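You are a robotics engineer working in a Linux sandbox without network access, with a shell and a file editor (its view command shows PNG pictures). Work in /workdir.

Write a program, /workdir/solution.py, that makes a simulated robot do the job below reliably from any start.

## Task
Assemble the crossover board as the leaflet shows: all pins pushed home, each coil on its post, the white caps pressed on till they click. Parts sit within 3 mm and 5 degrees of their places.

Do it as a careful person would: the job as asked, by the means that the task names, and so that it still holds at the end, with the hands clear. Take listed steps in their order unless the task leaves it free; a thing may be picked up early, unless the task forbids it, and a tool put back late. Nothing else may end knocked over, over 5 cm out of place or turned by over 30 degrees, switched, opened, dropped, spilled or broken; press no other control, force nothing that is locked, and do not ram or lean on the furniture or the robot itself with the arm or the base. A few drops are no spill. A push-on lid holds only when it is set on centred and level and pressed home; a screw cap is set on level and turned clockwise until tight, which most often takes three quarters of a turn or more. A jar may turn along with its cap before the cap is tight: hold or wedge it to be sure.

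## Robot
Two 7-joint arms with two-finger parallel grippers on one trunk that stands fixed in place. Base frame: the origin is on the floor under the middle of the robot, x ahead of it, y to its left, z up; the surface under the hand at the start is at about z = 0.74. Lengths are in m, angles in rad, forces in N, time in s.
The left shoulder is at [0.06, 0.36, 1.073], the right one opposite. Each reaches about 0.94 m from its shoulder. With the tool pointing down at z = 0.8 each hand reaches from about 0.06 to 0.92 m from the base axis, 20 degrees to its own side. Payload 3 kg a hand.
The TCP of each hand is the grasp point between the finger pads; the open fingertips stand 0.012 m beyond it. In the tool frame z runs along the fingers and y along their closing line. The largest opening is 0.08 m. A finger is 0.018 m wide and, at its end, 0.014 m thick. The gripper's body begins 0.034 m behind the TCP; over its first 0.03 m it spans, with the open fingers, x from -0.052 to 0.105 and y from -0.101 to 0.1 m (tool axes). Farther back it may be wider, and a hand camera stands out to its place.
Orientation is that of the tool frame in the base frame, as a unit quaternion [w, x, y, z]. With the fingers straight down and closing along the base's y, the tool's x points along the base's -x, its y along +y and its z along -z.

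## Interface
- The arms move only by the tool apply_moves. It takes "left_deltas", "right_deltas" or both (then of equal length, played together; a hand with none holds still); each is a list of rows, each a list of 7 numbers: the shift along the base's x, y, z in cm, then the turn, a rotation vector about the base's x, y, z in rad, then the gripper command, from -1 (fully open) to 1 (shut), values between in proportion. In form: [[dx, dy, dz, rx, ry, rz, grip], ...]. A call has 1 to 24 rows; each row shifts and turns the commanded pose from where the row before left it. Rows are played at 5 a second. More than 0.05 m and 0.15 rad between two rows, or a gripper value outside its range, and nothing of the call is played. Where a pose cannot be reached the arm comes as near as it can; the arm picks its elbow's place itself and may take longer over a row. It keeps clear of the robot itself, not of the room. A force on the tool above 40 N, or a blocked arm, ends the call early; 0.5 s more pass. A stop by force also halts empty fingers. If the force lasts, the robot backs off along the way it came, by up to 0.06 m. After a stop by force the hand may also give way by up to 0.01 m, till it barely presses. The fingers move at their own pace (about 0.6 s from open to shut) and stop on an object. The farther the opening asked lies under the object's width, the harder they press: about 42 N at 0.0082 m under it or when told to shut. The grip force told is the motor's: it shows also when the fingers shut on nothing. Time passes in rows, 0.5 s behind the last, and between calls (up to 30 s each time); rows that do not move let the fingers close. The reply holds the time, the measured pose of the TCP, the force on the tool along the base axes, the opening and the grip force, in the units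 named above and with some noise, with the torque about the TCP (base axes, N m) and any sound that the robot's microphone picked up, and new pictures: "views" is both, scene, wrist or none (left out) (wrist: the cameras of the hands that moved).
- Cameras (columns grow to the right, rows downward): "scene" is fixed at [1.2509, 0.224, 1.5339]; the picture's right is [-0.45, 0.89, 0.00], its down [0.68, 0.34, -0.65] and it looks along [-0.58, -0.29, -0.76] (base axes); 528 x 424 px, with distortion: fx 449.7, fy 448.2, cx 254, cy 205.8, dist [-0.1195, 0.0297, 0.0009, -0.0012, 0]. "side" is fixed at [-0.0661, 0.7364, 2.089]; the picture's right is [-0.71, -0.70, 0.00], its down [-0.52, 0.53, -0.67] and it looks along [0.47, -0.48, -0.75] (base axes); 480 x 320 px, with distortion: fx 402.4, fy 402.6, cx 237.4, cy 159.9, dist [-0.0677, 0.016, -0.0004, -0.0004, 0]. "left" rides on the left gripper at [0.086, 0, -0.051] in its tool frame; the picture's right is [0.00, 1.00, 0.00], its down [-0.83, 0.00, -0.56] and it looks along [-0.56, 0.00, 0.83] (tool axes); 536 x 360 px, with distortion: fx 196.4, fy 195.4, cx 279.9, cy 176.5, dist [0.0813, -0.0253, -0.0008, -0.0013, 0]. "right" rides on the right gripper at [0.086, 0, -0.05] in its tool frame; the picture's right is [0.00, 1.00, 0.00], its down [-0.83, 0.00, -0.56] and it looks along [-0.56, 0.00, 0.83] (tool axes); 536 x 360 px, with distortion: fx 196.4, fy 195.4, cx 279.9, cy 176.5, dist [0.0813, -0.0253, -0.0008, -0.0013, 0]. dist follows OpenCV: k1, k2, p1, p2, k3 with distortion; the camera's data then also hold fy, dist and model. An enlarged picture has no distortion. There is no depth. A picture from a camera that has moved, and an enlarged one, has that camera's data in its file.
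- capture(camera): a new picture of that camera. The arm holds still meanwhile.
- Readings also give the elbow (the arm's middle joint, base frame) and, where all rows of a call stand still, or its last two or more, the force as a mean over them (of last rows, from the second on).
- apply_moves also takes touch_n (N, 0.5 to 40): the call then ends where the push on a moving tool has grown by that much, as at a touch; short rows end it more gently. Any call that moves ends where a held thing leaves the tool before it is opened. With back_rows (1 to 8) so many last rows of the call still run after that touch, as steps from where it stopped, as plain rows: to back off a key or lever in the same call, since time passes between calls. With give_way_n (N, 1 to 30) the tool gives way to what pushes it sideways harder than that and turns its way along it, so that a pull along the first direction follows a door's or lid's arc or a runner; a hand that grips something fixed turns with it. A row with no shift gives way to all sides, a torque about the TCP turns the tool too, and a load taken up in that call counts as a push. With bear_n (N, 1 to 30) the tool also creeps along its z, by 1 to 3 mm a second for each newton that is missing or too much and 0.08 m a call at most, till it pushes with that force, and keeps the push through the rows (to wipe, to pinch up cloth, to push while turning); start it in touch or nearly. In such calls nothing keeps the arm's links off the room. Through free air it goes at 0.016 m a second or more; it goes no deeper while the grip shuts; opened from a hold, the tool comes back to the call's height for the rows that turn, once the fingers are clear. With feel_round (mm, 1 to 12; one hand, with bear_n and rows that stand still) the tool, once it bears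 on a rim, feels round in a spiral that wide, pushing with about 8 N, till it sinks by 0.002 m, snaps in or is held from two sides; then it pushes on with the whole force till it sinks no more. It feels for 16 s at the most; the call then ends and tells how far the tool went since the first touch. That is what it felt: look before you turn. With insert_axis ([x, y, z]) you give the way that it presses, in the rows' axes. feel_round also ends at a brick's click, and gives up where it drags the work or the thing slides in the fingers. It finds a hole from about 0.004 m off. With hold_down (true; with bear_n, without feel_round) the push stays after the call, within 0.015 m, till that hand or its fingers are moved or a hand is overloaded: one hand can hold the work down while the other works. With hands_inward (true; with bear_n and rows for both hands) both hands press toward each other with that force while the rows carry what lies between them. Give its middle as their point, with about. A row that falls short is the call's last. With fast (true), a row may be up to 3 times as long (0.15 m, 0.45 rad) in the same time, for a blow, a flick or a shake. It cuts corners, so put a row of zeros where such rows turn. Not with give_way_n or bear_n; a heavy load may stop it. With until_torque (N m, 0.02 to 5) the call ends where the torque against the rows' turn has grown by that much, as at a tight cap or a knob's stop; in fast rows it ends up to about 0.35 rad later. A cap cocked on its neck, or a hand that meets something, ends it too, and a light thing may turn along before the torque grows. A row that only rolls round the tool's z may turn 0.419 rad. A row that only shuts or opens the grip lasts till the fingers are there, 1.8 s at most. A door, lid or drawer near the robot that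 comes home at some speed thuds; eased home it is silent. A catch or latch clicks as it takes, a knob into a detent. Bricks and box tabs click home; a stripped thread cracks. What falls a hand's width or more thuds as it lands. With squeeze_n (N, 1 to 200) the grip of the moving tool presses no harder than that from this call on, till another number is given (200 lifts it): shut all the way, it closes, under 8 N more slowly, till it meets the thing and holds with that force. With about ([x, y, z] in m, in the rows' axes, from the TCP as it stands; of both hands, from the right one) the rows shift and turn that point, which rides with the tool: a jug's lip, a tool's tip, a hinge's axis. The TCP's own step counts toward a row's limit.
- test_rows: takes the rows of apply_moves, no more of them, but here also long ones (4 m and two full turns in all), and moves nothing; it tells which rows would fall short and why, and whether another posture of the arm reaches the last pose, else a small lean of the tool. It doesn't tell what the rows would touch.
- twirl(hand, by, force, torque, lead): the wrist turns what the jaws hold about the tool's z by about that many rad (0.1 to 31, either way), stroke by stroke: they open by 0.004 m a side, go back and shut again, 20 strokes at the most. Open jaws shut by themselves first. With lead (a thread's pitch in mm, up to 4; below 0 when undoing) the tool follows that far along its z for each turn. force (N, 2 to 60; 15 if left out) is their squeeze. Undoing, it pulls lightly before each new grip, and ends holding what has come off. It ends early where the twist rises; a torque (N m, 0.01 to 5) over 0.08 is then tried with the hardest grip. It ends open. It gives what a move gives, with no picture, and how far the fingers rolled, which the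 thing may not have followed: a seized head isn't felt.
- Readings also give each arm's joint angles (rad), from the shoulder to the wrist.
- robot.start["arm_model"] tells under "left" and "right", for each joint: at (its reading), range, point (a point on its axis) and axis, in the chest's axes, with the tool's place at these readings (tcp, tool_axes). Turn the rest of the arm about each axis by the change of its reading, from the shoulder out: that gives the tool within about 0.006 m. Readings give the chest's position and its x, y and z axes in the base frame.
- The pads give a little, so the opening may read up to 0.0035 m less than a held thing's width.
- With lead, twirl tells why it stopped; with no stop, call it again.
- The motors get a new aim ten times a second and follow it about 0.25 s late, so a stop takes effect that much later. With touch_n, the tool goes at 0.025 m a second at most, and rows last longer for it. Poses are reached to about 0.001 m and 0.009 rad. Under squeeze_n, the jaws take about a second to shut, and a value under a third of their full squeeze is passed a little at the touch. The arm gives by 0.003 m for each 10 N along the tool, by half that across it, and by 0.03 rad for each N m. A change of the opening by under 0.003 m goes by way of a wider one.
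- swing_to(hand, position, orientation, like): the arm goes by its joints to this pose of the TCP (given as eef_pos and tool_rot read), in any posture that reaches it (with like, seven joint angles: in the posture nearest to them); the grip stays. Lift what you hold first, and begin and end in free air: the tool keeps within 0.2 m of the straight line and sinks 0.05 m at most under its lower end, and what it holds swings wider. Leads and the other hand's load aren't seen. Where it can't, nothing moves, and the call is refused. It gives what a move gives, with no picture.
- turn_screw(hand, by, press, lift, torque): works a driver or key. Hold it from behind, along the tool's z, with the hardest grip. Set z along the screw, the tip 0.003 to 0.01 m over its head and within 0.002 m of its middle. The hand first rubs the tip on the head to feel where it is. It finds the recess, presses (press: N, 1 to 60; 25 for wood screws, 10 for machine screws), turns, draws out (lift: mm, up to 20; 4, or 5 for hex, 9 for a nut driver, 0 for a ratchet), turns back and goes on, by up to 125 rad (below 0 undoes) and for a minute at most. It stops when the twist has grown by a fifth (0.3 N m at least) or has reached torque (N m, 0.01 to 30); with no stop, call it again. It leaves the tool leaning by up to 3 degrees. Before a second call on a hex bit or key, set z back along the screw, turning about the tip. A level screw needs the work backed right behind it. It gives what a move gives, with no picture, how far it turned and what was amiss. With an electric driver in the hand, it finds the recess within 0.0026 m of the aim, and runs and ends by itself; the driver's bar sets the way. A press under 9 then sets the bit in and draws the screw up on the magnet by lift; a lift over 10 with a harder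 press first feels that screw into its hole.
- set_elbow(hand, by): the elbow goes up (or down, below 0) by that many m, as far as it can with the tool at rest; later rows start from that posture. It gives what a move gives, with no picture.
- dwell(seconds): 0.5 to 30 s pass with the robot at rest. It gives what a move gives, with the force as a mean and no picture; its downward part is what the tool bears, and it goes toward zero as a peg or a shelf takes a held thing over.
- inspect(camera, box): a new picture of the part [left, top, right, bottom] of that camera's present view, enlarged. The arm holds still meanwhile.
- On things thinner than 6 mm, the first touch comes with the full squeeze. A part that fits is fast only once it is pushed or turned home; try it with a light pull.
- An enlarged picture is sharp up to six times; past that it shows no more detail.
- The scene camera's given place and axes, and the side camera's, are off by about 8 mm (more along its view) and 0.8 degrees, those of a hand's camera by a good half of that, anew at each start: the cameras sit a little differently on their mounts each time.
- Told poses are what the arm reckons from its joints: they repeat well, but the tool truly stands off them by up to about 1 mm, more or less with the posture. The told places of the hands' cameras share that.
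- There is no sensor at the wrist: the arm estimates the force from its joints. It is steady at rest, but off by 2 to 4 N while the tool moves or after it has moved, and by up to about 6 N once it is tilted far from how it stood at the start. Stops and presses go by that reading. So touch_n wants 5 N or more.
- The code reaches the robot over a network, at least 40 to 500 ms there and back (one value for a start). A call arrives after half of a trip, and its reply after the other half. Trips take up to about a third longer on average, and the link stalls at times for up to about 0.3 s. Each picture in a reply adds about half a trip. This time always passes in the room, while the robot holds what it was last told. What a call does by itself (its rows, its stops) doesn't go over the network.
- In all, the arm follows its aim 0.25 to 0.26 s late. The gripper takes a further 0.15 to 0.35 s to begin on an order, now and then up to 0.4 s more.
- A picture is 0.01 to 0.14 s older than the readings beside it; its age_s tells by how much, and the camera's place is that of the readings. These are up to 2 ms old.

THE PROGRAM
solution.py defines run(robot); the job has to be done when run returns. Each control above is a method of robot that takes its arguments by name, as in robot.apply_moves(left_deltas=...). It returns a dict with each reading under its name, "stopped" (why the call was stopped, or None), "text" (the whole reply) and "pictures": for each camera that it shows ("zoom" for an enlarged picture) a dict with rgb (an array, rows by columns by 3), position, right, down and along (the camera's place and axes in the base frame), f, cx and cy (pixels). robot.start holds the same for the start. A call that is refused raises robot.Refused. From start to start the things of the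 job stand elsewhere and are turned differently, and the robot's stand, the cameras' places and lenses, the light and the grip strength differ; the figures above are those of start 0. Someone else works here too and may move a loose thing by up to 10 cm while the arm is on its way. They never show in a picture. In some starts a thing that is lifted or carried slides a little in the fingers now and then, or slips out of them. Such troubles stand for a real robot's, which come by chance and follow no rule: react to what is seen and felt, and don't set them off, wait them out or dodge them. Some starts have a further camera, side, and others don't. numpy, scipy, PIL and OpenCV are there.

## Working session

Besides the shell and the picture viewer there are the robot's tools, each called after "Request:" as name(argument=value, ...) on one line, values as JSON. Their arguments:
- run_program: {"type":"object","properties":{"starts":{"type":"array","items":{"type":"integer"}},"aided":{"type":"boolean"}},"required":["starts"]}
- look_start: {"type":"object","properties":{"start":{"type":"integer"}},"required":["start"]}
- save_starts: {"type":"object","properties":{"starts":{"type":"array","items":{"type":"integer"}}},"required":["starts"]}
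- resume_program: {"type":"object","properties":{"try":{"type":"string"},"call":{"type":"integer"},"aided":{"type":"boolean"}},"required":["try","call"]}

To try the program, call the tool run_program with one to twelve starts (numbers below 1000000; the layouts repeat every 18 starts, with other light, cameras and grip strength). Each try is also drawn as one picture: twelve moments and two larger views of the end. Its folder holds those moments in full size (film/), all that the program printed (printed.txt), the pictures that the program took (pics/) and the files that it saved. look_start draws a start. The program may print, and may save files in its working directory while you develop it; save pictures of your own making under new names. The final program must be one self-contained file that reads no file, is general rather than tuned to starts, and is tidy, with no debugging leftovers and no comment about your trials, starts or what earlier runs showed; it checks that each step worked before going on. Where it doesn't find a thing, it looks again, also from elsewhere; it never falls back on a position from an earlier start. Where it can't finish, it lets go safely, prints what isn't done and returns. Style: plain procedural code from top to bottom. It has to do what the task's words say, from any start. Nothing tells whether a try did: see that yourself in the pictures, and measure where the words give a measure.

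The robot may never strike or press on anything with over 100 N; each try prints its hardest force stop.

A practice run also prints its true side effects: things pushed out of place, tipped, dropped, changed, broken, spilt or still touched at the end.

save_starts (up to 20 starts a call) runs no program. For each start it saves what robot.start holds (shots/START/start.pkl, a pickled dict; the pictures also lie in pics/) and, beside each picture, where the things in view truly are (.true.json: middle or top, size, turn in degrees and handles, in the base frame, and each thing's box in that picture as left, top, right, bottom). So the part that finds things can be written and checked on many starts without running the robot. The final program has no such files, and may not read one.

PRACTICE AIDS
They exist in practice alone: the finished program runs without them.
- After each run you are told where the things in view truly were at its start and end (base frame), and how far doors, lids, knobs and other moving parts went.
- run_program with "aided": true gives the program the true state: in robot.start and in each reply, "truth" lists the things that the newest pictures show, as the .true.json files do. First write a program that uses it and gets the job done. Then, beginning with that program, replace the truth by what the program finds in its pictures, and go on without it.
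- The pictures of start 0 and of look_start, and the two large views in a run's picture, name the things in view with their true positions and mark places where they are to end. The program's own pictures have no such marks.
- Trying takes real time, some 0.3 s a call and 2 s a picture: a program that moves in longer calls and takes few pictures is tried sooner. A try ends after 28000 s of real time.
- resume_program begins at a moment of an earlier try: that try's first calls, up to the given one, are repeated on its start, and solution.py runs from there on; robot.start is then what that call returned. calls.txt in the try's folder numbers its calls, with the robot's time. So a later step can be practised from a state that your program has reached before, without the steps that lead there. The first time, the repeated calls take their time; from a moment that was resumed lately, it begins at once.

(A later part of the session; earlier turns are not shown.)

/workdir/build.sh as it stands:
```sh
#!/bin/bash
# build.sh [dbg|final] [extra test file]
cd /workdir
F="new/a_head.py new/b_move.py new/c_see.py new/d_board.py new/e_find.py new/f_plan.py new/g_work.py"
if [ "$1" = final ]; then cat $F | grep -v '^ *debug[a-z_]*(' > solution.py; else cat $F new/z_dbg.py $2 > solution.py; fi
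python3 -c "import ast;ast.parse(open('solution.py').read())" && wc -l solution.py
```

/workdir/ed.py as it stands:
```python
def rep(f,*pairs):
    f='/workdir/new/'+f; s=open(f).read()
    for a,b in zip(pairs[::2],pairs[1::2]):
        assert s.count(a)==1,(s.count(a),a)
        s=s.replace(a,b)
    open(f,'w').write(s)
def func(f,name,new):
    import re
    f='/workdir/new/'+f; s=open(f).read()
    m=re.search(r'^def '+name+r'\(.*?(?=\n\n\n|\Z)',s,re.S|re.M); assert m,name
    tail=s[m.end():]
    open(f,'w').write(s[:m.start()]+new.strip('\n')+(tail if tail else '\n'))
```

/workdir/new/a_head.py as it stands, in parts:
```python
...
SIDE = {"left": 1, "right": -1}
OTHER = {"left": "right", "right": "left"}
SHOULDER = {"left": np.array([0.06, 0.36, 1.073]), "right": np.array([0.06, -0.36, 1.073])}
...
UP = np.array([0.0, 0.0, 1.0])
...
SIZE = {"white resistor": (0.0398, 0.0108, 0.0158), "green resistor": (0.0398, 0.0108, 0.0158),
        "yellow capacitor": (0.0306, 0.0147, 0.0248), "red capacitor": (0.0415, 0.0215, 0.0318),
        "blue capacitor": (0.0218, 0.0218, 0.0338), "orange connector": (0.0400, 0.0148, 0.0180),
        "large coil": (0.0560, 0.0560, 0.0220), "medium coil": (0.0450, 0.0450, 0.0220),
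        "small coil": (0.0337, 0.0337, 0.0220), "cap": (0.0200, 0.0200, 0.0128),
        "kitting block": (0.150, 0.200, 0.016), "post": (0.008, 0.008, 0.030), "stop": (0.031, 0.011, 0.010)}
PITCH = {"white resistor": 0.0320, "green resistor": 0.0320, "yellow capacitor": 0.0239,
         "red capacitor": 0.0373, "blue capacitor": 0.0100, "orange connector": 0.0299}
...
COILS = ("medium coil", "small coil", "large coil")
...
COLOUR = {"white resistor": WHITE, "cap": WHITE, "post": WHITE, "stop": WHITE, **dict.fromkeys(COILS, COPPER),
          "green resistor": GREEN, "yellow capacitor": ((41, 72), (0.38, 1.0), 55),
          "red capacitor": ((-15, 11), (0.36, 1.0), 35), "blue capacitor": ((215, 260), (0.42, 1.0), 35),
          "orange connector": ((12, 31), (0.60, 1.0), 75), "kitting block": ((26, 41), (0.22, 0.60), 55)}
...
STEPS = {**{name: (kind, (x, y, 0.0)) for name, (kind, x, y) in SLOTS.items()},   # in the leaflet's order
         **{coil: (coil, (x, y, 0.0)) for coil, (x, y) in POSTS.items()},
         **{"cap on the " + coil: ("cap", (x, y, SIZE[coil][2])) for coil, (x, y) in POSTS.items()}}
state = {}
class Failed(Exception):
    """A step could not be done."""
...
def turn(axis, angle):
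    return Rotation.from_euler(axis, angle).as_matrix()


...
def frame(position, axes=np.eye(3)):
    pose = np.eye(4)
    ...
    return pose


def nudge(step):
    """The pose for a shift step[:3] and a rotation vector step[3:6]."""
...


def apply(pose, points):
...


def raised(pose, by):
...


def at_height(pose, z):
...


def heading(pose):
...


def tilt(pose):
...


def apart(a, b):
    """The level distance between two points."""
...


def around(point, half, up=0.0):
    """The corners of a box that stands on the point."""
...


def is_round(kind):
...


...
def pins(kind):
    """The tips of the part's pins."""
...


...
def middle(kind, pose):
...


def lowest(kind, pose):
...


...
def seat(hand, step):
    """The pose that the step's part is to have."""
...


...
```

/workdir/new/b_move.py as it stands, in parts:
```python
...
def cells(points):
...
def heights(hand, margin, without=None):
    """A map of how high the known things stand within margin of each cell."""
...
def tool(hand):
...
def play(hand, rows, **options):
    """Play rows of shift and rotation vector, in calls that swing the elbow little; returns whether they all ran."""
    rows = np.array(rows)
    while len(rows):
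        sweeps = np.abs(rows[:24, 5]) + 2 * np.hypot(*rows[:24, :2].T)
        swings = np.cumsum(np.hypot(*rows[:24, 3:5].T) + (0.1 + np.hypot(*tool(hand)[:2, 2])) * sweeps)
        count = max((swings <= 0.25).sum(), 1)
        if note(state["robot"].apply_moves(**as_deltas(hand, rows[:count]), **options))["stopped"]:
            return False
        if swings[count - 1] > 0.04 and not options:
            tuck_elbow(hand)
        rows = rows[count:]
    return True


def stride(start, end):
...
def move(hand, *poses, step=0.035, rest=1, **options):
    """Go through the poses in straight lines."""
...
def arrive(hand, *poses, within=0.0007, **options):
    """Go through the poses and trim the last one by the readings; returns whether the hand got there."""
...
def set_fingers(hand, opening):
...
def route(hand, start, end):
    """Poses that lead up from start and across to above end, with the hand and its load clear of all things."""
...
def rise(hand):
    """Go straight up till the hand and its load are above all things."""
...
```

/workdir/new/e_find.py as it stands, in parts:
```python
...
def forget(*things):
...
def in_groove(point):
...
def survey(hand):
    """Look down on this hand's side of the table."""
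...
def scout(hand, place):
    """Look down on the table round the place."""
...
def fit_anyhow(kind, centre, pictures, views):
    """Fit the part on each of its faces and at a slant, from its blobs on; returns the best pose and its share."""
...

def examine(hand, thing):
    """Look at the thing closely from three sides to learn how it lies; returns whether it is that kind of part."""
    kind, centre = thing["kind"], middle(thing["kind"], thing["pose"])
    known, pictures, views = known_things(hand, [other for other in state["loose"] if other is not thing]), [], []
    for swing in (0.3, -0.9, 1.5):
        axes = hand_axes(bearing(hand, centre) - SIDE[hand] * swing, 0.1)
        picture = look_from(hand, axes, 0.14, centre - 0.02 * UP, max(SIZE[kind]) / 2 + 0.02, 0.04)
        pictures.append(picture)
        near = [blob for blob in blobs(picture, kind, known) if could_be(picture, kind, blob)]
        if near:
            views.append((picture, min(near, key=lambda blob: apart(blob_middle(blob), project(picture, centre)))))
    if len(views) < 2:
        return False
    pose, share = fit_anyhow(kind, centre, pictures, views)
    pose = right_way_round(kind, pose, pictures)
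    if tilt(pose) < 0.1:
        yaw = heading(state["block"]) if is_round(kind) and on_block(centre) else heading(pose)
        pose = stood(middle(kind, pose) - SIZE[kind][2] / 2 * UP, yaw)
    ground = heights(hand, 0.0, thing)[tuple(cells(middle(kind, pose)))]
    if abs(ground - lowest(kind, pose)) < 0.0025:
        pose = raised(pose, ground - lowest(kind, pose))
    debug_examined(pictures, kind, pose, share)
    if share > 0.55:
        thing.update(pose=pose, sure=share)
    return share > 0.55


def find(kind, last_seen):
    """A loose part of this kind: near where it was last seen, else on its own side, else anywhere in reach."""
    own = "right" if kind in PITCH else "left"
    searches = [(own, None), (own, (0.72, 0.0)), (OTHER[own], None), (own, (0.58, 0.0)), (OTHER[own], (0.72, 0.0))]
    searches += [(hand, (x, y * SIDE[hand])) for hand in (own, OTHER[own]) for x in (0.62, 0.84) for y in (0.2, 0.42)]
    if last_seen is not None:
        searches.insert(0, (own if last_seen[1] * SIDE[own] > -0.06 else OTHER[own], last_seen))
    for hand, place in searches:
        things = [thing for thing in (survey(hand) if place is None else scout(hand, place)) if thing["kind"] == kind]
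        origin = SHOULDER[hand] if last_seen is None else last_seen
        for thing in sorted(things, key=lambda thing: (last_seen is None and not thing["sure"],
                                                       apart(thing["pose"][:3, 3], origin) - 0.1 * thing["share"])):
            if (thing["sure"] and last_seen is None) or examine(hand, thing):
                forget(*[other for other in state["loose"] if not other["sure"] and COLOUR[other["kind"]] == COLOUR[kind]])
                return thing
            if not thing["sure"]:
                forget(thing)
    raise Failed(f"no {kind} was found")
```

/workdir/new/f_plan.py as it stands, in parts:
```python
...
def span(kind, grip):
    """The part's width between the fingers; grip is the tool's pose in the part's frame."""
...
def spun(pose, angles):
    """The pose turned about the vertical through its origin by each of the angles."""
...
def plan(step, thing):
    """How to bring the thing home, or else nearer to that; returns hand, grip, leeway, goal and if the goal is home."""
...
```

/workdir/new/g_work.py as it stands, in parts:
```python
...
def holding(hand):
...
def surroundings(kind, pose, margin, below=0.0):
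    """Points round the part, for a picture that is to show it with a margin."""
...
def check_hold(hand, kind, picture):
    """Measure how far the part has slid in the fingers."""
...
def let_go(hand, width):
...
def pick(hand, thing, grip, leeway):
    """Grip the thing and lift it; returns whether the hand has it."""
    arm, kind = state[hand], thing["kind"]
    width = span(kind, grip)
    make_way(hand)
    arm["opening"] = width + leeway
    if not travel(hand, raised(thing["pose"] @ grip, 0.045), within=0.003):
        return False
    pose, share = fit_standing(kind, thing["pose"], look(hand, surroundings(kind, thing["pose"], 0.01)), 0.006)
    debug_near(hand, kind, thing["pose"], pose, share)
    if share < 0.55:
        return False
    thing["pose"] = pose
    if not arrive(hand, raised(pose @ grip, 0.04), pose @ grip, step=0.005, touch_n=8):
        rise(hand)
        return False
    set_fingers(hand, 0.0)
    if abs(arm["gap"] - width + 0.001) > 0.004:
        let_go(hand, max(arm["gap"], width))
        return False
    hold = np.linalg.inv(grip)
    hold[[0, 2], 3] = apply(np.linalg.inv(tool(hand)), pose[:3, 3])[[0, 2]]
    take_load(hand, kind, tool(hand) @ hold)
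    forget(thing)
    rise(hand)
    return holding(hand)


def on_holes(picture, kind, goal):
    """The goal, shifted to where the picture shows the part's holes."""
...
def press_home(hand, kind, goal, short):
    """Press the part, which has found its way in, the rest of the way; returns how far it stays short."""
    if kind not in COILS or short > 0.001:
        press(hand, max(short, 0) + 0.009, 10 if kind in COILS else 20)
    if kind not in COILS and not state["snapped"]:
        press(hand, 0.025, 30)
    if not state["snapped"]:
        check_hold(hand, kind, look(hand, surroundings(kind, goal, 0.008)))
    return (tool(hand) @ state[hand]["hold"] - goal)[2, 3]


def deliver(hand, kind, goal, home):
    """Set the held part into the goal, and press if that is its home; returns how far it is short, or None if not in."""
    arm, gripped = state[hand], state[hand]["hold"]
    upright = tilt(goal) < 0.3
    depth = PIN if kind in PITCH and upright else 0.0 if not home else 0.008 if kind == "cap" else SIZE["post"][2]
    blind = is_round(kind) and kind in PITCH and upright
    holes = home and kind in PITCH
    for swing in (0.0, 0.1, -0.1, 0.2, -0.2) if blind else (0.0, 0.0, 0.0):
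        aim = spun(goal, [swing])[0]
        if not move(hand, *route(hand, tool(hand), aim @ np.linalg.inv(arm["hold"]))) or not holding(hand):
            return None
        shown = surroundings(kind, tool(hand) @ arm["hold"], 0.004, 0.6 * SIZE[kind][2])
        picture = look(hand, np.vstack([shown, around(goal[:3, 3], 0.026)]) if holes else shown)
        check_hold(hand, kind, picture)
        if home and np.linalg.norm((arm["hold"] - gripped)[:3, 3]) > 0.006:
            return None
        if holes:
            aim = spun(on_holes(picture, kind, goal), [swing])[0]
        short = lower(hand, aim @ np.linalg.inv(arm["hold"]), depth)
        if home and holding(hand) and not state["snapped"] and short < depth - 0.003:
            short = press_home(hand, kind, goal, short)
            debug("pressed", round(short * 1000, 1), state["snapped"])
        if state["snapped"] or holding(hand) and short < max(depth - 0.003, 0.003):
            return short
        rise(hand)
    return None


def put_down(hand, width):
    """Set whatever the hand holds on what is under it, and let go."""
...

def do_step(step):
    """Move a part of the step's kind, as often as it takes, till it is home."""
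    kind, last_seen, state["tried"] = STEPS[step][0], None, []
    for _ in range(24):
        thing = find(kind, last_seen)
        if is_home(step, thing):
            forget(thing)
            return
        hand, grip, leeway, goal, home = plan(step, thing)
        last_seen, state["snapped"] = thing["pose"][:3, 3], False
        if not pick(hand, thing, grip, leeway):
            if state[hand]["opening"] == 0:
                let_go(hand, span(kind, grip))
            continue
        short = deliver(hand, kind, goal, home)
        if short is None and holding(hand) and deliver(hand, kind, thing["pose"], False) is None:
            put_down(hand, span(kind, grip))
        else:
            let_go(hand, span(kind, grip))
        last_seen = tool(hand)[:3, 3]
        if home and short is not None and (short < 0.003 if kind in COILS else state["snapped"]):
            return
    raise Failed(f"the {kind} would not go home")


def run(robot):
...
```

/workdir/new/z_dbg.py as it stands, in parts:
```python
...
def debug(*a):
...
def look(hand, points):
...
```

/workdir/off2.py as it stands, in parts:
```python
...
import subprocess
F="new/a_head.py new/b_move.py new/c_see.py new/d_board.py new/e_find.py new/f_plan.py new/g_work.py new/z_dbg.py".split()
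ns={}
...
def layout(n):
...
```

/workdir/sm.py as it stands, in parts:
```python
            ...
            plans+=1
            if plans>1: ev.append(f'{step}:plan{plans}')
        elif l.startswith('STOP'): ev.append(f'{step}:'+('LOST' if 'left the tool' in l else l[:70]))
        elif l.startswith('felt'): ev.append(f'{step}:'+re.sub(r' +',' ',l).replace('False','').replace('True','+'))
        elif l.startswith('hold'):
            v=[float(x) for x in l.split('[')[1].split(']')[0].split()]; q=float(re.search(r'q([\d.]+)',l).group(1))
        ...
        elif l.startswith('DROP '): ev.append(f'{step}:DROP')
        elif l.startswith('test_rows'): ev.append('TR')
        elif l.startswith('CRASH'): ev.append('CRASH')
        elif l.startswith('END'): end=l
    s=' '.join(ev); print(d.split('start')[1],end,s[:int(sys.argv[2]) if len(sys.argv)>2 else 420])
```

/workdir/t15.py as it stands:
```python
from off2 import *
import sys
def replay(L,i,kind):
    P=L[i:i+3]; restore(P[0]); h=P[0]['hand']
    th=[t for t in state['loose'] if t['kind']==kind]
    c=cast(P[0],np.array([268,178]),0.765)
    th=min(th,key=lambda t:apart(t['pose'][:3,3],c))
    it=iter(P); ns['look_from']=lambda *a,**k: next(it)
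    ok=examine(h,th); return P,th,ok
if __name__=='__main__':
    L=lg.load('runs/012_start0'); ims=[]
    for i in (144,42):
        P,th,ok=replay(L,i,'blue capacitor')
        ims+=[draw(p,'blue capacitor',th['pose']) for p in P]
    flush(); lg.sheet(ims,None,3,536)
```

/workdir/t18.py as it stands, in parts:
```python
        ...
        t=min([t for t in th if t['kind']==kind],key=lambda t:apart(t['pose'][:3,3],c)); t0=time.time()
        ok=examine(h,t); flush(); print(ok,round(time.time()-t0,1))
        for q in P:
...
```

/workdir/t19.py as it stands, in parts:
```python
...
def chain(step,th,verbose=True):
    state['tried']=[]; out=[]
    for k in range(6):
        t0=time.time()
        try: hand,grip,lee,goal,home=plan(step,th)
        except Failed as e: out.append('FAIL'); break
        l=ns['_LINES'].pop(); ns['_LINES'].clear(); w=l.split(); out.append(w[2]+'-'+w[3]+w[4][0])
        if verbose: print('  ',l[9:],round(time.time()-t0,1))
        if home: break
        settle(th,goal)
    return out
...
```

```bash
cd /workdir && ls shots | head -30 && cat > t20.py <<'E'
# Monte-Carlo of fallen poses -> plan chains
from t19 import *
from scipy.optimize import minimize
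def surf(kind):
    L,W,H=SIZE[kind]
    if is_round(kind):
        a=np.linspace(0,2*np.pi,40,endpoint=False); P=[np.c_[r*np.cos(a),r*np.sin(a),np.full(40,z)] for r,z in [(W/2,z) for z in np.linspace(0,H,9)]+[(W/2*f,z) for f in (0,.25,.5,.75) for z in (0,H)]]
        P=np.vstack(P)
    else:
        g=np.stack(np.meshgrid(*[np.linspace(a,b,int((b-a)/0.003)+2) for a,b in ((-L/2,L/2),(-W/2,W/2),(0,H))]),-1); g[1:-1,1:-1,1:-1]=np.nan; P=g[~np.isnan(g[...,0])]
    return np.vstack([P,pins(kind)])-[0,0,H/2]
def fall(kind,xy,rng,ground):
    P=surf(kind); R0=Rotation.random(random_state=rng.integers(1<<30)).as_matrix()
    def h(x):
        Q=P@(cv2.Rodrigues(np.array(x[:3]))[0]@R0).T+[xy[0]+0.02*x[3],xy[1]+0.02*x[4],0]; at=cells(Q)
        return (ground[at[:,0],at[:,1]]-Q[:,2]).max()
    x=np.zeros(5); best=h(x); pen=lambda x,y:0.3*0.02*np.hypot(*(x-y)[3:])
    for s in (0.25,0.12,0.05,0.02,0.008):
        for _ in range(250):
            y=x+rng.normal(size=5)*s*rng.integers(0,2,5); v=h(y)
            if v+pen(x,y)<best: x,best=y,v
    R=cv2.Rodrigues(x[:3])[0]@R0
    return frame([xy[0]+0.02*x[3],xy[1]+0.02*x[4],best],R)@frame(-SIZE[kind][2]/2*UP)
if __name__=='__main__':
  seed,N=map(int,sys.argv[1:3]); bad=[]
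  for s in range(seed,seed+N):
    rng=np.random.default_rng(s); n=rng.integers(18); layout(n)
    if 'block' not in state or len(state['loose'])<14: continue
    for h in SIDE: state[h]['leaflet']=(0.862 if n in(8,12) else 0.90,0.25*SIDE[h])
    k=rng.integers(14)
    for step in list(STEPS)[:k+1]:
        kind=STEPS[step][0]; th=min([t for t in state['loose'] if t['kind']==kind],key=lambda t:apart(t['pose'][:3,3],SHOULDER['right' if kind in PITCH else 'left']))
        forget(th); state['done'].append(step)
    state['done'].pop(); f=np.clip(rng.uniform(-0.2,1.2),0,1)
    xy=(th['pose'][:2,3]*(1-f)+seat('left',step)[:2,3]*f)+rng.normal(size=2)*0.02
    th['pose']=fall(kind,xy,rng,heights('left',0.0))
    if tilt(th['pose'])>3.0 and kind in COILS: th['pose']=th['pose']@frame(SIZE[kind][2]*UP,turn('x',np.pi))
    state['loose'].append(th); p0=th['pose'].copy(); t0=time.time()
    out=chain(step,th,False)
    ok=out[-1].startswith('seat')
    print(s,n,step,np.round(middle(kind,p0),3),np.round(p0[2,:3],2),' '.join(out),round(time.time()-t0),'' if ok else 'BAD',flush=True)
E
(python3 t20.py 0 120 > /tmp/mc0.txt 2>&1 &) ; OMP_NUM_THREADS=1 timeout 560 python3 t20.py 1000 120 > /tmp/mc1.txt 2>&1; cat /tmp/mc?.txt | wc -l; cat /tmp/mc?.txt | grep 'BAD\|TIGHT\|rror'
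```

```text
0
1
10
11
12
13
14
15
16
17
2
3
4
5
6
7
8
9
218
68 8 C3 [ 0.707 -0.011  0.764] [-0.51 -0.86 -0.  ] FAIL 3 BAD
82 12 cap on the large coil [0.841 0.072 0.756] [ 0.52  0.85 -0.  ] openTIGHT-xl stan-xl seat-yl 4 
1014 10 C3 [ 0.725 -0.16   0.751] [-0.97  0.23 -0.  ] FAIL 2 BAD
1059 11 C3 [ 0.775 -0.198  0.751] [0.76 0.65 0.  ] openTIGHT-xr stan-yr seat-yr 3 
1063 7 cap on the large coil [0.757 0.105 0.764] [ 0.81 -0.59  0.  ] openTIGHT-xl stan-yr seat-xl 5 
1079 1 cap on the large coil [0.756 0.061 0.763] [-0.85 -0.52 -0.  ] openTIGHT-yl stan-yl seat-yl 4 
1111 15 cap on the small coil [0.72 0.08 0.76] [0. 0. 1.] openTIGHT-xl seat-yr 1 
```

```bash
cd /workdir && sleep 45; cat /tmp/mc?.txt | sed 's/.*\] //; s/ [0-9]* *$//' | sed 's/-[xyz][lr]//g' | sort | uniq -c | sort -rn; cat /tmp/mc?.txt | grep 'coil' | grep -v cap | head -30
```

```text
    104 lyin stan seat
     79 stan seat
     31 seat
      6 open lyin stan seat
      4 openTIGHT stan seat
      1 openTIGHT seat
      1 open stan seat
      1 FAIL 3 BAD
      1 FAIL 2 BAD
0 15 medium coil [0.629 0.056 0.762] [ 0.08 -1.    0.  ] stan-xr seat-yr 3 
7 17 medium coil [ 0.794 -0.117  0.776] [ 0.97 -0.23  0.  ] stan-yr seat-yr 2 
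15 16 small coil [0.761 0.    0.765] [-0.  0.  1.] seat-yl 0 
23 0 small coil [0.777 0.049 0.77 ] [ 1.  -0.1  0. ] stan-yr seat-yr 2 
27 0 small coil [0.776 0.228 0.751] [-0. -0.  1.] seat-xl 0 
37 2 small coil [0.765 0.094 0.765] [-0. -0.  1.] seat-xl 0 
40 10 large coil [0.785 0.142 0.762] [-0.21 -0.39 -0.9 ] lyin-xl stan-xr seat-yl 8 
42 1 large coil [0.853 0.172 0.751] [ 0. -0.  1.] seat-xl 0 
43 9 small coil [0.782 0.319 0.757] [ 0.53 -0.85 -0.  ] lyin-zl stan-xr seat-xr 6 
45 16 medium coil [0.764 0.049 0.765] [0. 0. 1.] seat-yr 0 
47 1 large coil [0.764 0.057 0.781] [ 0.23 -0.97 -0.  ] stan-xl seat-yl 3 
52 17 medium coil [0.778 0.022 0.765] [-0. -0.  1.] seat-xr 0 
56 6 large coil [0.891 0.217 0.769] [-0.77  0.24  0.59] seat-yl 1 
57 1 small coil [0.833 0.175 0.751] [-0. -0.  1.] seat-xl 0 
59 14 medium coil [ 0.822 -0.084  0.776] [0.52 0.85 0.  ] lyin-xr stan-xl seat-xr 6 
62 8 medium coil [ 0.779 -0.056  0.765] [-0.  0.  1.] seat-yr 0 
69 0 medium coil [0.82  0.03  0.765] [-0. -0.  1.] seat-xr 0 
80 16 large coil [0.847 0.178 0.768] [-0.08  1.   -0.  ] lyin-xl stan-xr seat-xl 5 
84 11 large coil [0.739 0.146 0.759] [ 0.29 -0.04  0.96] seat-yl 2 
86 17 medium coil [0.794 0.201 0.751] [0. 0. 1.] seat-yl 0 
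89 15 medium coil [ 0.787 -0.065  0.776] [-0.52  0.85 -0.  ] lyin-xr stan-xl seat-xr 9 
92 8 medium coil [0.708 0.203 0.751] [-0. -0.  1.] seat-yr 0 
96 14 large coil [0.762 0.041 0.765] [-0.  0.  1.] seat-yl 0 
97 2 small coil [0.779 0.161 0.757] [-0.08 -1.   -0.  ] stan-xl seat-yr 2 
107 1 small coil [0.815 0.182 0.757] [ 0.65  0.76 -0.  ] lyin-xl stan-xr seat-yr 5 
114 2 large coil [0.822 0.207 0.751] [-0. -0.  1.] seat-yl 0 
115 11 small coil [0.749 0.146 0.756] [-0.3   0.08 -0.95] lyin-yl stan-yl seat-yr 9 
1001 16 medium coil [0.69  0.217 0.762] [-0.52 -0.85  0.  ] stan-xl seat-yr 3 
1018 16 medium coil [0.767 0.071 0.765] [0. 0. 1.] seat-yr 0 
1020 15 medium coil [0.603 0.034 0.751] [ 0. -0.  1.] seat-yr 1 
```

```bash
cd /workdir && python3 - <<'E'
from ed import *
rep('g_work.py','''    """Grip the thing and lift it; returns whether the hand has it."""''','''    """Grip the thing; returns whether the hand has it."""''',
'''    forget(thing)
    rise(hand)
    return holding(hand)
''','''    return True
''')
func('g_work.py','lower','''
def entry_depth(kind, goal, home):
    """How far the part goes down from where it meets the top of its holes, groove or post."""
    if kind not in PITCH:
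        return 0.0 if not home else 0.008 if kind == "cap" else SIZE["post"][2]
    enters = home or tilt(goal) < 0.3 and in_groove(goal[:3, 3])
    return lowest(kind, goal) - apply(goal, pins(kind))[:, 2].min() if enters else 0.0


def lower(hand, target, depth, home):
    """Let the part down by touch, feeling for the way in if it stops about depth short; returns how far it is short."""
    above = at_height(target, max(tool(hand)[2, 3], target[2, 3] + depth + 0.003))
    if arrive(hand, above, raised(target, depth + 0.003), step=0.005, touch_n=8):
        move(hand, raised(target, -0.02), step=0.003, rest=0, touch_n=6)
    short = tool(hand)[2, 3] - target[2, 3]
    debug("touch", round(short * 1000, 1), state["snapped"])
    if depth and holding(hand) and not state["snapped"] and (depth - 0.003 if home else 0.0) < short < depth + 0.004:
        play(hand, [np.zeros(6)] * 3, bear_n=12, feel_round=4, insert_axis=[0, 0, -1])
        debug("felt", np.round((tool(hand) - target)[:3, 3] * 1000, 1), state["snapped"])
    return tool(hand)[2, 3] - target[2, 3]
''')
func('g_work.py','deliver','''
def deliver(hand, kind, goal, home):
    """Set the held part into the goal, and press if that is its home; returns how far it is short, or None if not in."""
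    arm, gripped, depth = state[hand], state[hand]["hold"], entry_depth(kind, goal, home)
    holes, blind = home and kind in PITCH, depth and is_round(kind) and kind in PITCH
    for swing in (0.0, 0.1, -0.1, 0.2, -0.2) if blind else (0.0, 0.0, 0.0):
        aim = spun(goal, [swing])[0]
        if not rise(hand) or not move(hand, *route(hand, tool(hand), aim @ np.linalg.inv(arm["hold"]))) or not holding(hand):
            return None
        shown = surroundings(kind, tool(hand) @ arm["hold"], 0.004, 0.6 * SIZE[kind][2])
        picture = look(hand, np.vstack([shown, around(goal[:3, 3], 0.026)]) if holes else shown)
        check_hold(hand, kind, picture)
        if home and np.linalg.norm((arm["hold"] - gripped)[:3, 3]) > 0.006:
            return None
        if holes:
            aim = spun(on_holes(picture, kind, goal), [swing])[0]
        short = lower(hand, aim @ np.linalg.inv(arm["hold"]), depth, home)
        if home and holding(hand) and not state["snapped"] and short < depth - 0.003:
            short = press_home(hand, kind, goal, short)
        if state["snapped"] or holding(hand) and short < (depth - 0.003 if depth else 0.015):
            return short
    return None
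''')
rep('g_work.py','''    return (tool(hand) @ state[hand]["hold"] - goal)[2, 3]
''','''    debug("pressed", round((tool(hand) @ state[hand]["hold"] - goal)[2, 3] * 1000, 1), state["snapped"])
    return (tool(hand) @ state[hand]["hold"] - goal)[2, 3]
''')
func('g_work.py','is_home','''
def is_in(hand, step, pose):
    """Whether a part at this pose has already found its way into its holes or onto its post."""
    kind, home = STEPS[step][0], seat(hand, step)
    turned = not is_round(kind) and abs(np.sin(heading(pose) - heading(home))) > 0.1
    return (tilt(pose) < 0.1 and not turned and apart(pose[:3, 3], home[:3, 3]) < 0.004
            and -0.004 < (pose - home)[2, 3] < entry_depth(kind, home, True) - 0.002)
''')
func('g_work.py','do_step','''
def do_step(step):
    """Move a part of the step's kind, as often as it takes, till it is home."""
    kind, last_seen, state["tried"] = STEPS[step][0], None, []
    for _ in range(24):
        thing = find(kind, last_seen)
        hand, grip, leeway, goal, home = plan(step, thing)
        picked, state["snapped"] = pick(hand, thing, grip, leeway), False
        forget(thing)
        last_seen = thing["pose"][:3, 3]
        if not picked:
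            continue
        if home and is_in(hand, step, thing["pose"]):
            short = press_home(hand, kind, goal, (thing["pose"] - goal)[2, 3])
        else:
            short = deliver(hand, kind, goal, home)
        if short is None and holding(hand) and deliver(hand, kind, thing["pose"], False) is None:
            put_down(hand, span(kind, grip))
        else:
            let_go(hand, span(kind, grip))
        last_seen = tool(hand)[:3, 3]
        if home and short is not None and (state["snapped"] or short < (0.003 if kind in COILS else 0.001)):
            return
    raise Failed(f"the {kind} would not go home")
''')
rep('e_find.py','''def examine(hand, thing):''','''def examine(hand, thing, swings):''','for swing in (0.3, -0.9, 1.5):','for swing in swings:',
'''    if len(views) < 2:
        return False
    pose, share = fit_anyhow(kind, centre, pictures, views)
''','''    if len(views) < 2:
        return False
    pose, share = fit_anyhow(kind, centre, pictures, views)
    if share < 0.75 and len(views) == 3:      # glare or a neighbour may have spoilt one of the blobs
        fits = [fit_anyhow(kind, centre, pictures, views[:k] + views[k + 1:]) for k in range(3)]
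        pose, share = max([(pose, share)] + fits, key=lambda fit: fit[1])
''')
func('e_find.py','find','''
def find(kind, last_seen):
    """A loose part of this kind; given last_seen, the one that went missing there rather than another that is known."""
    own = "right" if kind in PITCH else "left"
    searches = [(own, None), (own, (0.72, 0.0)), (OTHER[own], None), (own, (0.58, 0.0)), (OTHER[own], (0.72, 0.0))]
    searches += [(hand, (x, y * SIDE[hand])) for hand in (own, OTHER[own]) for x in (0.62, 0.84) for y in (0.2, 0.42)]
    others = []
    if last_seen is not None:
        searches.insert(0, (own if last_seen[1] * SIDE[own] > -0.06 else OTHER[own], last_seen))
        others = [thing["pose"][:3, 3] for thing in state["loose"] if thing["kind"] == kind and thing["sure"]]
    for count, (hand, place) in enumerate(searches):
        things = [thing for thing in (survey(hand) if place is None else scout(hand, place))
                  if thing["kind"] == kind and all(apart(thing["pose"][:3, 3], other) > 0.01 for other in others)]
        origin = SHOULDER[hand] if last_seen is None else last_seen
        for thing in sorted(things, key=lambda thing: (last_seen is None and not thing["sure"],
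                                                       apart(thing["pose"][:3, 3], origin) - 0.1 * thing["share"])):
            swings = np.array([0.3, -0.9, 1.5]) + 0.3 * (count % 3)
            if (thing["sure"] and last_seen is None) or examine(hand, thing, swings):
                forget(*[other for other in state["loose"] if not other["sure"] and COLOUR[other["kind"]] == COLOUR[kind]])
                return thing
            if not thing["sure"]:
                forget(thing)
    raise Failed(f"no {kind} was found")
''')
E
sed -i 's/examine(h,th)/examine(h,th,(0,0,0))/' t15.py; sed -i 's/examine(h,t)/examine(h,t,(0,0,0))/' t18.py; sed -n '/^def pick/,/^def on_holes/p' new/g_work.py
```

```text
def pick(hand, thing, grip, leeway):
    """Grip the thing; returns whether the hand has it."""
    arm, kind = state[hand], thing["kind"]
    width = span(kind, grip)
    make_way(hand)
    arm["opening"] = width + leeway
    if not travel(hand, raised(thing["pose"] @ grip, 0.045), within=0.003):
        return False
    pose, share = fit_standing(kind, thing["pose"], look(hand, surroundings(kind, thing["pose"], 0.01)), 0.006)
    debug_near(hand, kind, thing["pose"], pose, share)
    if share < 0.55:
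        return False
    thing["pose"] = pose
    if not arrive(hand, raised(pose @ grip, 0.04), pose @ grip, step=0.005, touch_n=8):
        rise(hand)
        return False
    set_fingers(hand, 0.0)
    if abs(arm["gap"] - width + 0.001) > 0.004:
        let_go(hand, max(arm["gap"], width))
        return False
    hold = np.linalg.inv(grip)
    hold[[0, 2], 3] = apply(np.linalg.inv(tool(hand)), pose[:3, 3])[[0, 2]]
    take_load(hand, kind, tool(hand) @ hold)
    return True


def on_holes(picture, kind, goal):
```

```bash
cd /workdir && python3 - <<'E'
import glob,re,numpy as np
for d in sorted(glob.glob('runs/0[01][0-9]_*')):
    try: L=[l for l in open(d+'/trace.txt') if '] block' in l]
    except: continue
    v=np.array([[float(x) for x in re.findall(r'-?\d+\.\d*',l)] for l in L]).reshape(-1,4) if L and all(len(re.findall(r'-?\d+\.\d*',l))==4 for l in L) else np.zeros((0,4))
    v=v[v[:,3]<4]
    if len(v) and np.ptp(v[:,:2],axis=0).max()>0.003: print(d,np.ptp(v[:,:3],axis=0))
E
grep -h 'near' runs/01[36]*/trace.txt | grep 'q0.[0-6]' | cut -c1-120; ls runs/016_start212; grep -il 'someone\|moved by' runs/*/* 2>/dev/null | head
```

```text
runs/012_start0 [5.4e-03 8.0e-04 1.8e+00]
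runs/013_start202 [1.6e-03 3.9e-03 2.4e+00]
[742] near p160 [ 0.4 -1.8  0. ] 0.0deg q0.60 err=[-0.  -2.1 -0.5] true yaw -83.0 tilt 0
[527] near p71 [ 0.5 -0.9  0. ] 0.0deg q0.56 err=[ 1.5  0.5 -0.6] true yaw -81.0 tilt 0
[484] near p72 [0.  0.4 0. ] 1.6deg q0.63 err=[0.6 0.9 0.4] true yaw 50.0 tilt 90
calls.txt
film
film.png
log.pkl
pics
printed.txt
solution.py
trace.txt
```

```bash
cd /workdir && python3 - <<'E'
from ed import *
func('g_work.py','do_step','''
def do_step(step):
    """Move a part of the step's kind, as often as it takes, till it is home."""
    kind, last_seen, state["tried"] = STEPS[step][0], None, []
    for _ in range(24):
        thing = find(kind, last_seen)
        hand, grip, leeway, goal, home = plan(step, thing)
        state["snapped"] = False
        picked = pick(hand, thing, grip, leeway)
        forget(thing)
        last_seen = thing["pose"][:3, 3]
        if not picked:
            continue
        was_in = home and is_in(hand, step, thing["pose"])
        short = press_home(hand, kind, goal, (thing["pose"] - goal)[2, 3]) if was_in else deliver(hand, kind, goal, home)
        if short is None and holding(hand) and deliver(hand, kind, thing["pose"], False) is None:
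            put_down(hand, span(kind, grip))
        else:
            let_go(hand, span(kind, grip))
        last_seen = tool(hand)[:3, 3]
        if home and short is not None and (state["snapped"] or (was_in or kind in COILS) and short < 0.003):
            return
    raise Failed(f"the {kind} would not go home")
''')
E
cat > new/x_drop.py <<'E'


# ---- fault injection for practice: let go of some parts on the way, and carry on past a failed step
_deliver, _do_step = deliver, do_step
_DROPS = {}
_NDROPS, _WEIGHTS = 5, np.array([1, 1, 1, 1, 1, 1, 1.5, 1, 1.5, 1.5, 1.5, 1.5, 1.5, 1.5])
def deliver(hand, kind, goal, home):
    if not _DROPS:
        rng = np.random.default_rng(int(abs(state["robot"].start["pictures"]["left"]["f"]) * 1000) + int(state["robot"].start["pictures"]["left"]["rgb"].sum()) % 100000)
        names = list(STEPS)
        for k in rng.choice(len(names), _NDROPS, replace=False, p=_WEIGHTS / _WEIGHTS.sum()): _DROPS[names[k]] = float(np.clip(rng.uniform(-0.15, 1.15), 0, 1))
        debug("DROPS", {k: round(v, 2) for k, v in _DROPS.items()})
    step = list(STEPS)[len(state["done"])]
    if home and _DROPS.get(step) is not None:
        rise(hand)
        way = route(hand, tool(hand), goal @ np.linalg.inv(state[hand]["hold"]))
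        row = stride(way[0], way[-1]) * _DROPS[step]; _DROPS[step] = None
        move(hand, way[0], frame(way[0][:3, 3] + row[:3], nudge(row)[:3, :3] @ way[0][:3, :3]), rest=0)
        debug("DROP", step, np.round(tool(hand)[:3, 3], 3))
        set_fingers(hand, state[hand]["gap"] + 0.004); set_fingers(hand, 0.0)
        return None
    return _deliver(hand, kind, goal, home)
def do_step(step):
    try: _do_step(step)
    except Failed as e: debug("FAILED", step, e); print("FAILED", step, e)
E
python3 - <<'E'
s=open('/workdir/sm.py').read()
s=s.replace("if plans>1: ev.append(f'{step}:plan{plans}')","w=l.split()\n            if plans>1 or w[1]!='seat': ev.append(f'{step}:{w[1]}-{w[2]}{w[3][0]}')")
s=s.replace("elif l.startswith('felt'): ev.append(f'{step}:'+re.sub(r' +',' ',l).replace('False','').replace('True','+'))","elif l.startswith('felt'):\n            if 'True' not in l: ev.append(f'{step}:felt'+l.split('[')[1].split(']')[0].split()[2])")
s=s.replace("elif l.startswith('test_rows')","elif l.startswith('FAILED'): ev.append(f'{step}:FAILED')\n        elif l.startswith('test_rows')")
s=s.replace("s=' '.join(ev);","s='';last=None\n    for e in ev:\n        a,_,b=e.partition(':')\n        s+=(' '+b if a==last else ' '+a if not b else ' | '+e); last=a if b else last\n   ")
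open('/workdir/sm.py','w').write(s)
E
python3 sm.py 16 300 | head -3; ./build.sh dbg new/x_drop.py; python3 t11.py 0 8 12 5 2>&1 | cut -c1-170
```

```text
200 END 429.2 2  | R1:right-whiter | R2:right-greenr | R3:right-whiter DROP exam p23 0.23 z1. exam p27 0.24 z-1. exam p31 0.23 z0. exam p36 0.25 z1. exam p41 0.23 z0.
202 END 613.1 7  | R1:right-whiter | R2:right-greenr | R3:right-whiter | C2:right-yellowc DROP exam p26 0.99 z0.68 right-yellowc | C4:right-yellowc | J1:right-orangec | C3:right-bluec slid-22(q0.82) exam p49 0.80 z1. right-bluec | C1:right-redc DROP exam p57 0.96 z0.
210 END 492.9 7  | R1:right-whiter | R2:right-greenr | R3:right-whiter | C2:right-yellowc | C4:right-yellowc DROP exam p29 0.94 z-0. right-yellowc felt0.1 exam p35 0.95 z1. right-yellowc | J1:right-orangec | C3:right-bluec | C1:right-redc LOST exam p49 0.90 z1. right-redc DROP exam p54 0.98 z0.79
1433 solution.py
== layout 0 14
== layout 8 14
large coil REST stan x left large coil [0.857 0.233 0.767] tw3.14 lean-48 roll-0 -> [ 0.6   -0.03   0.767] tw0.95 lean-48 roll-0 tilt0 [5.5] 0.4
== layout 12 14
== layout 5 14
```

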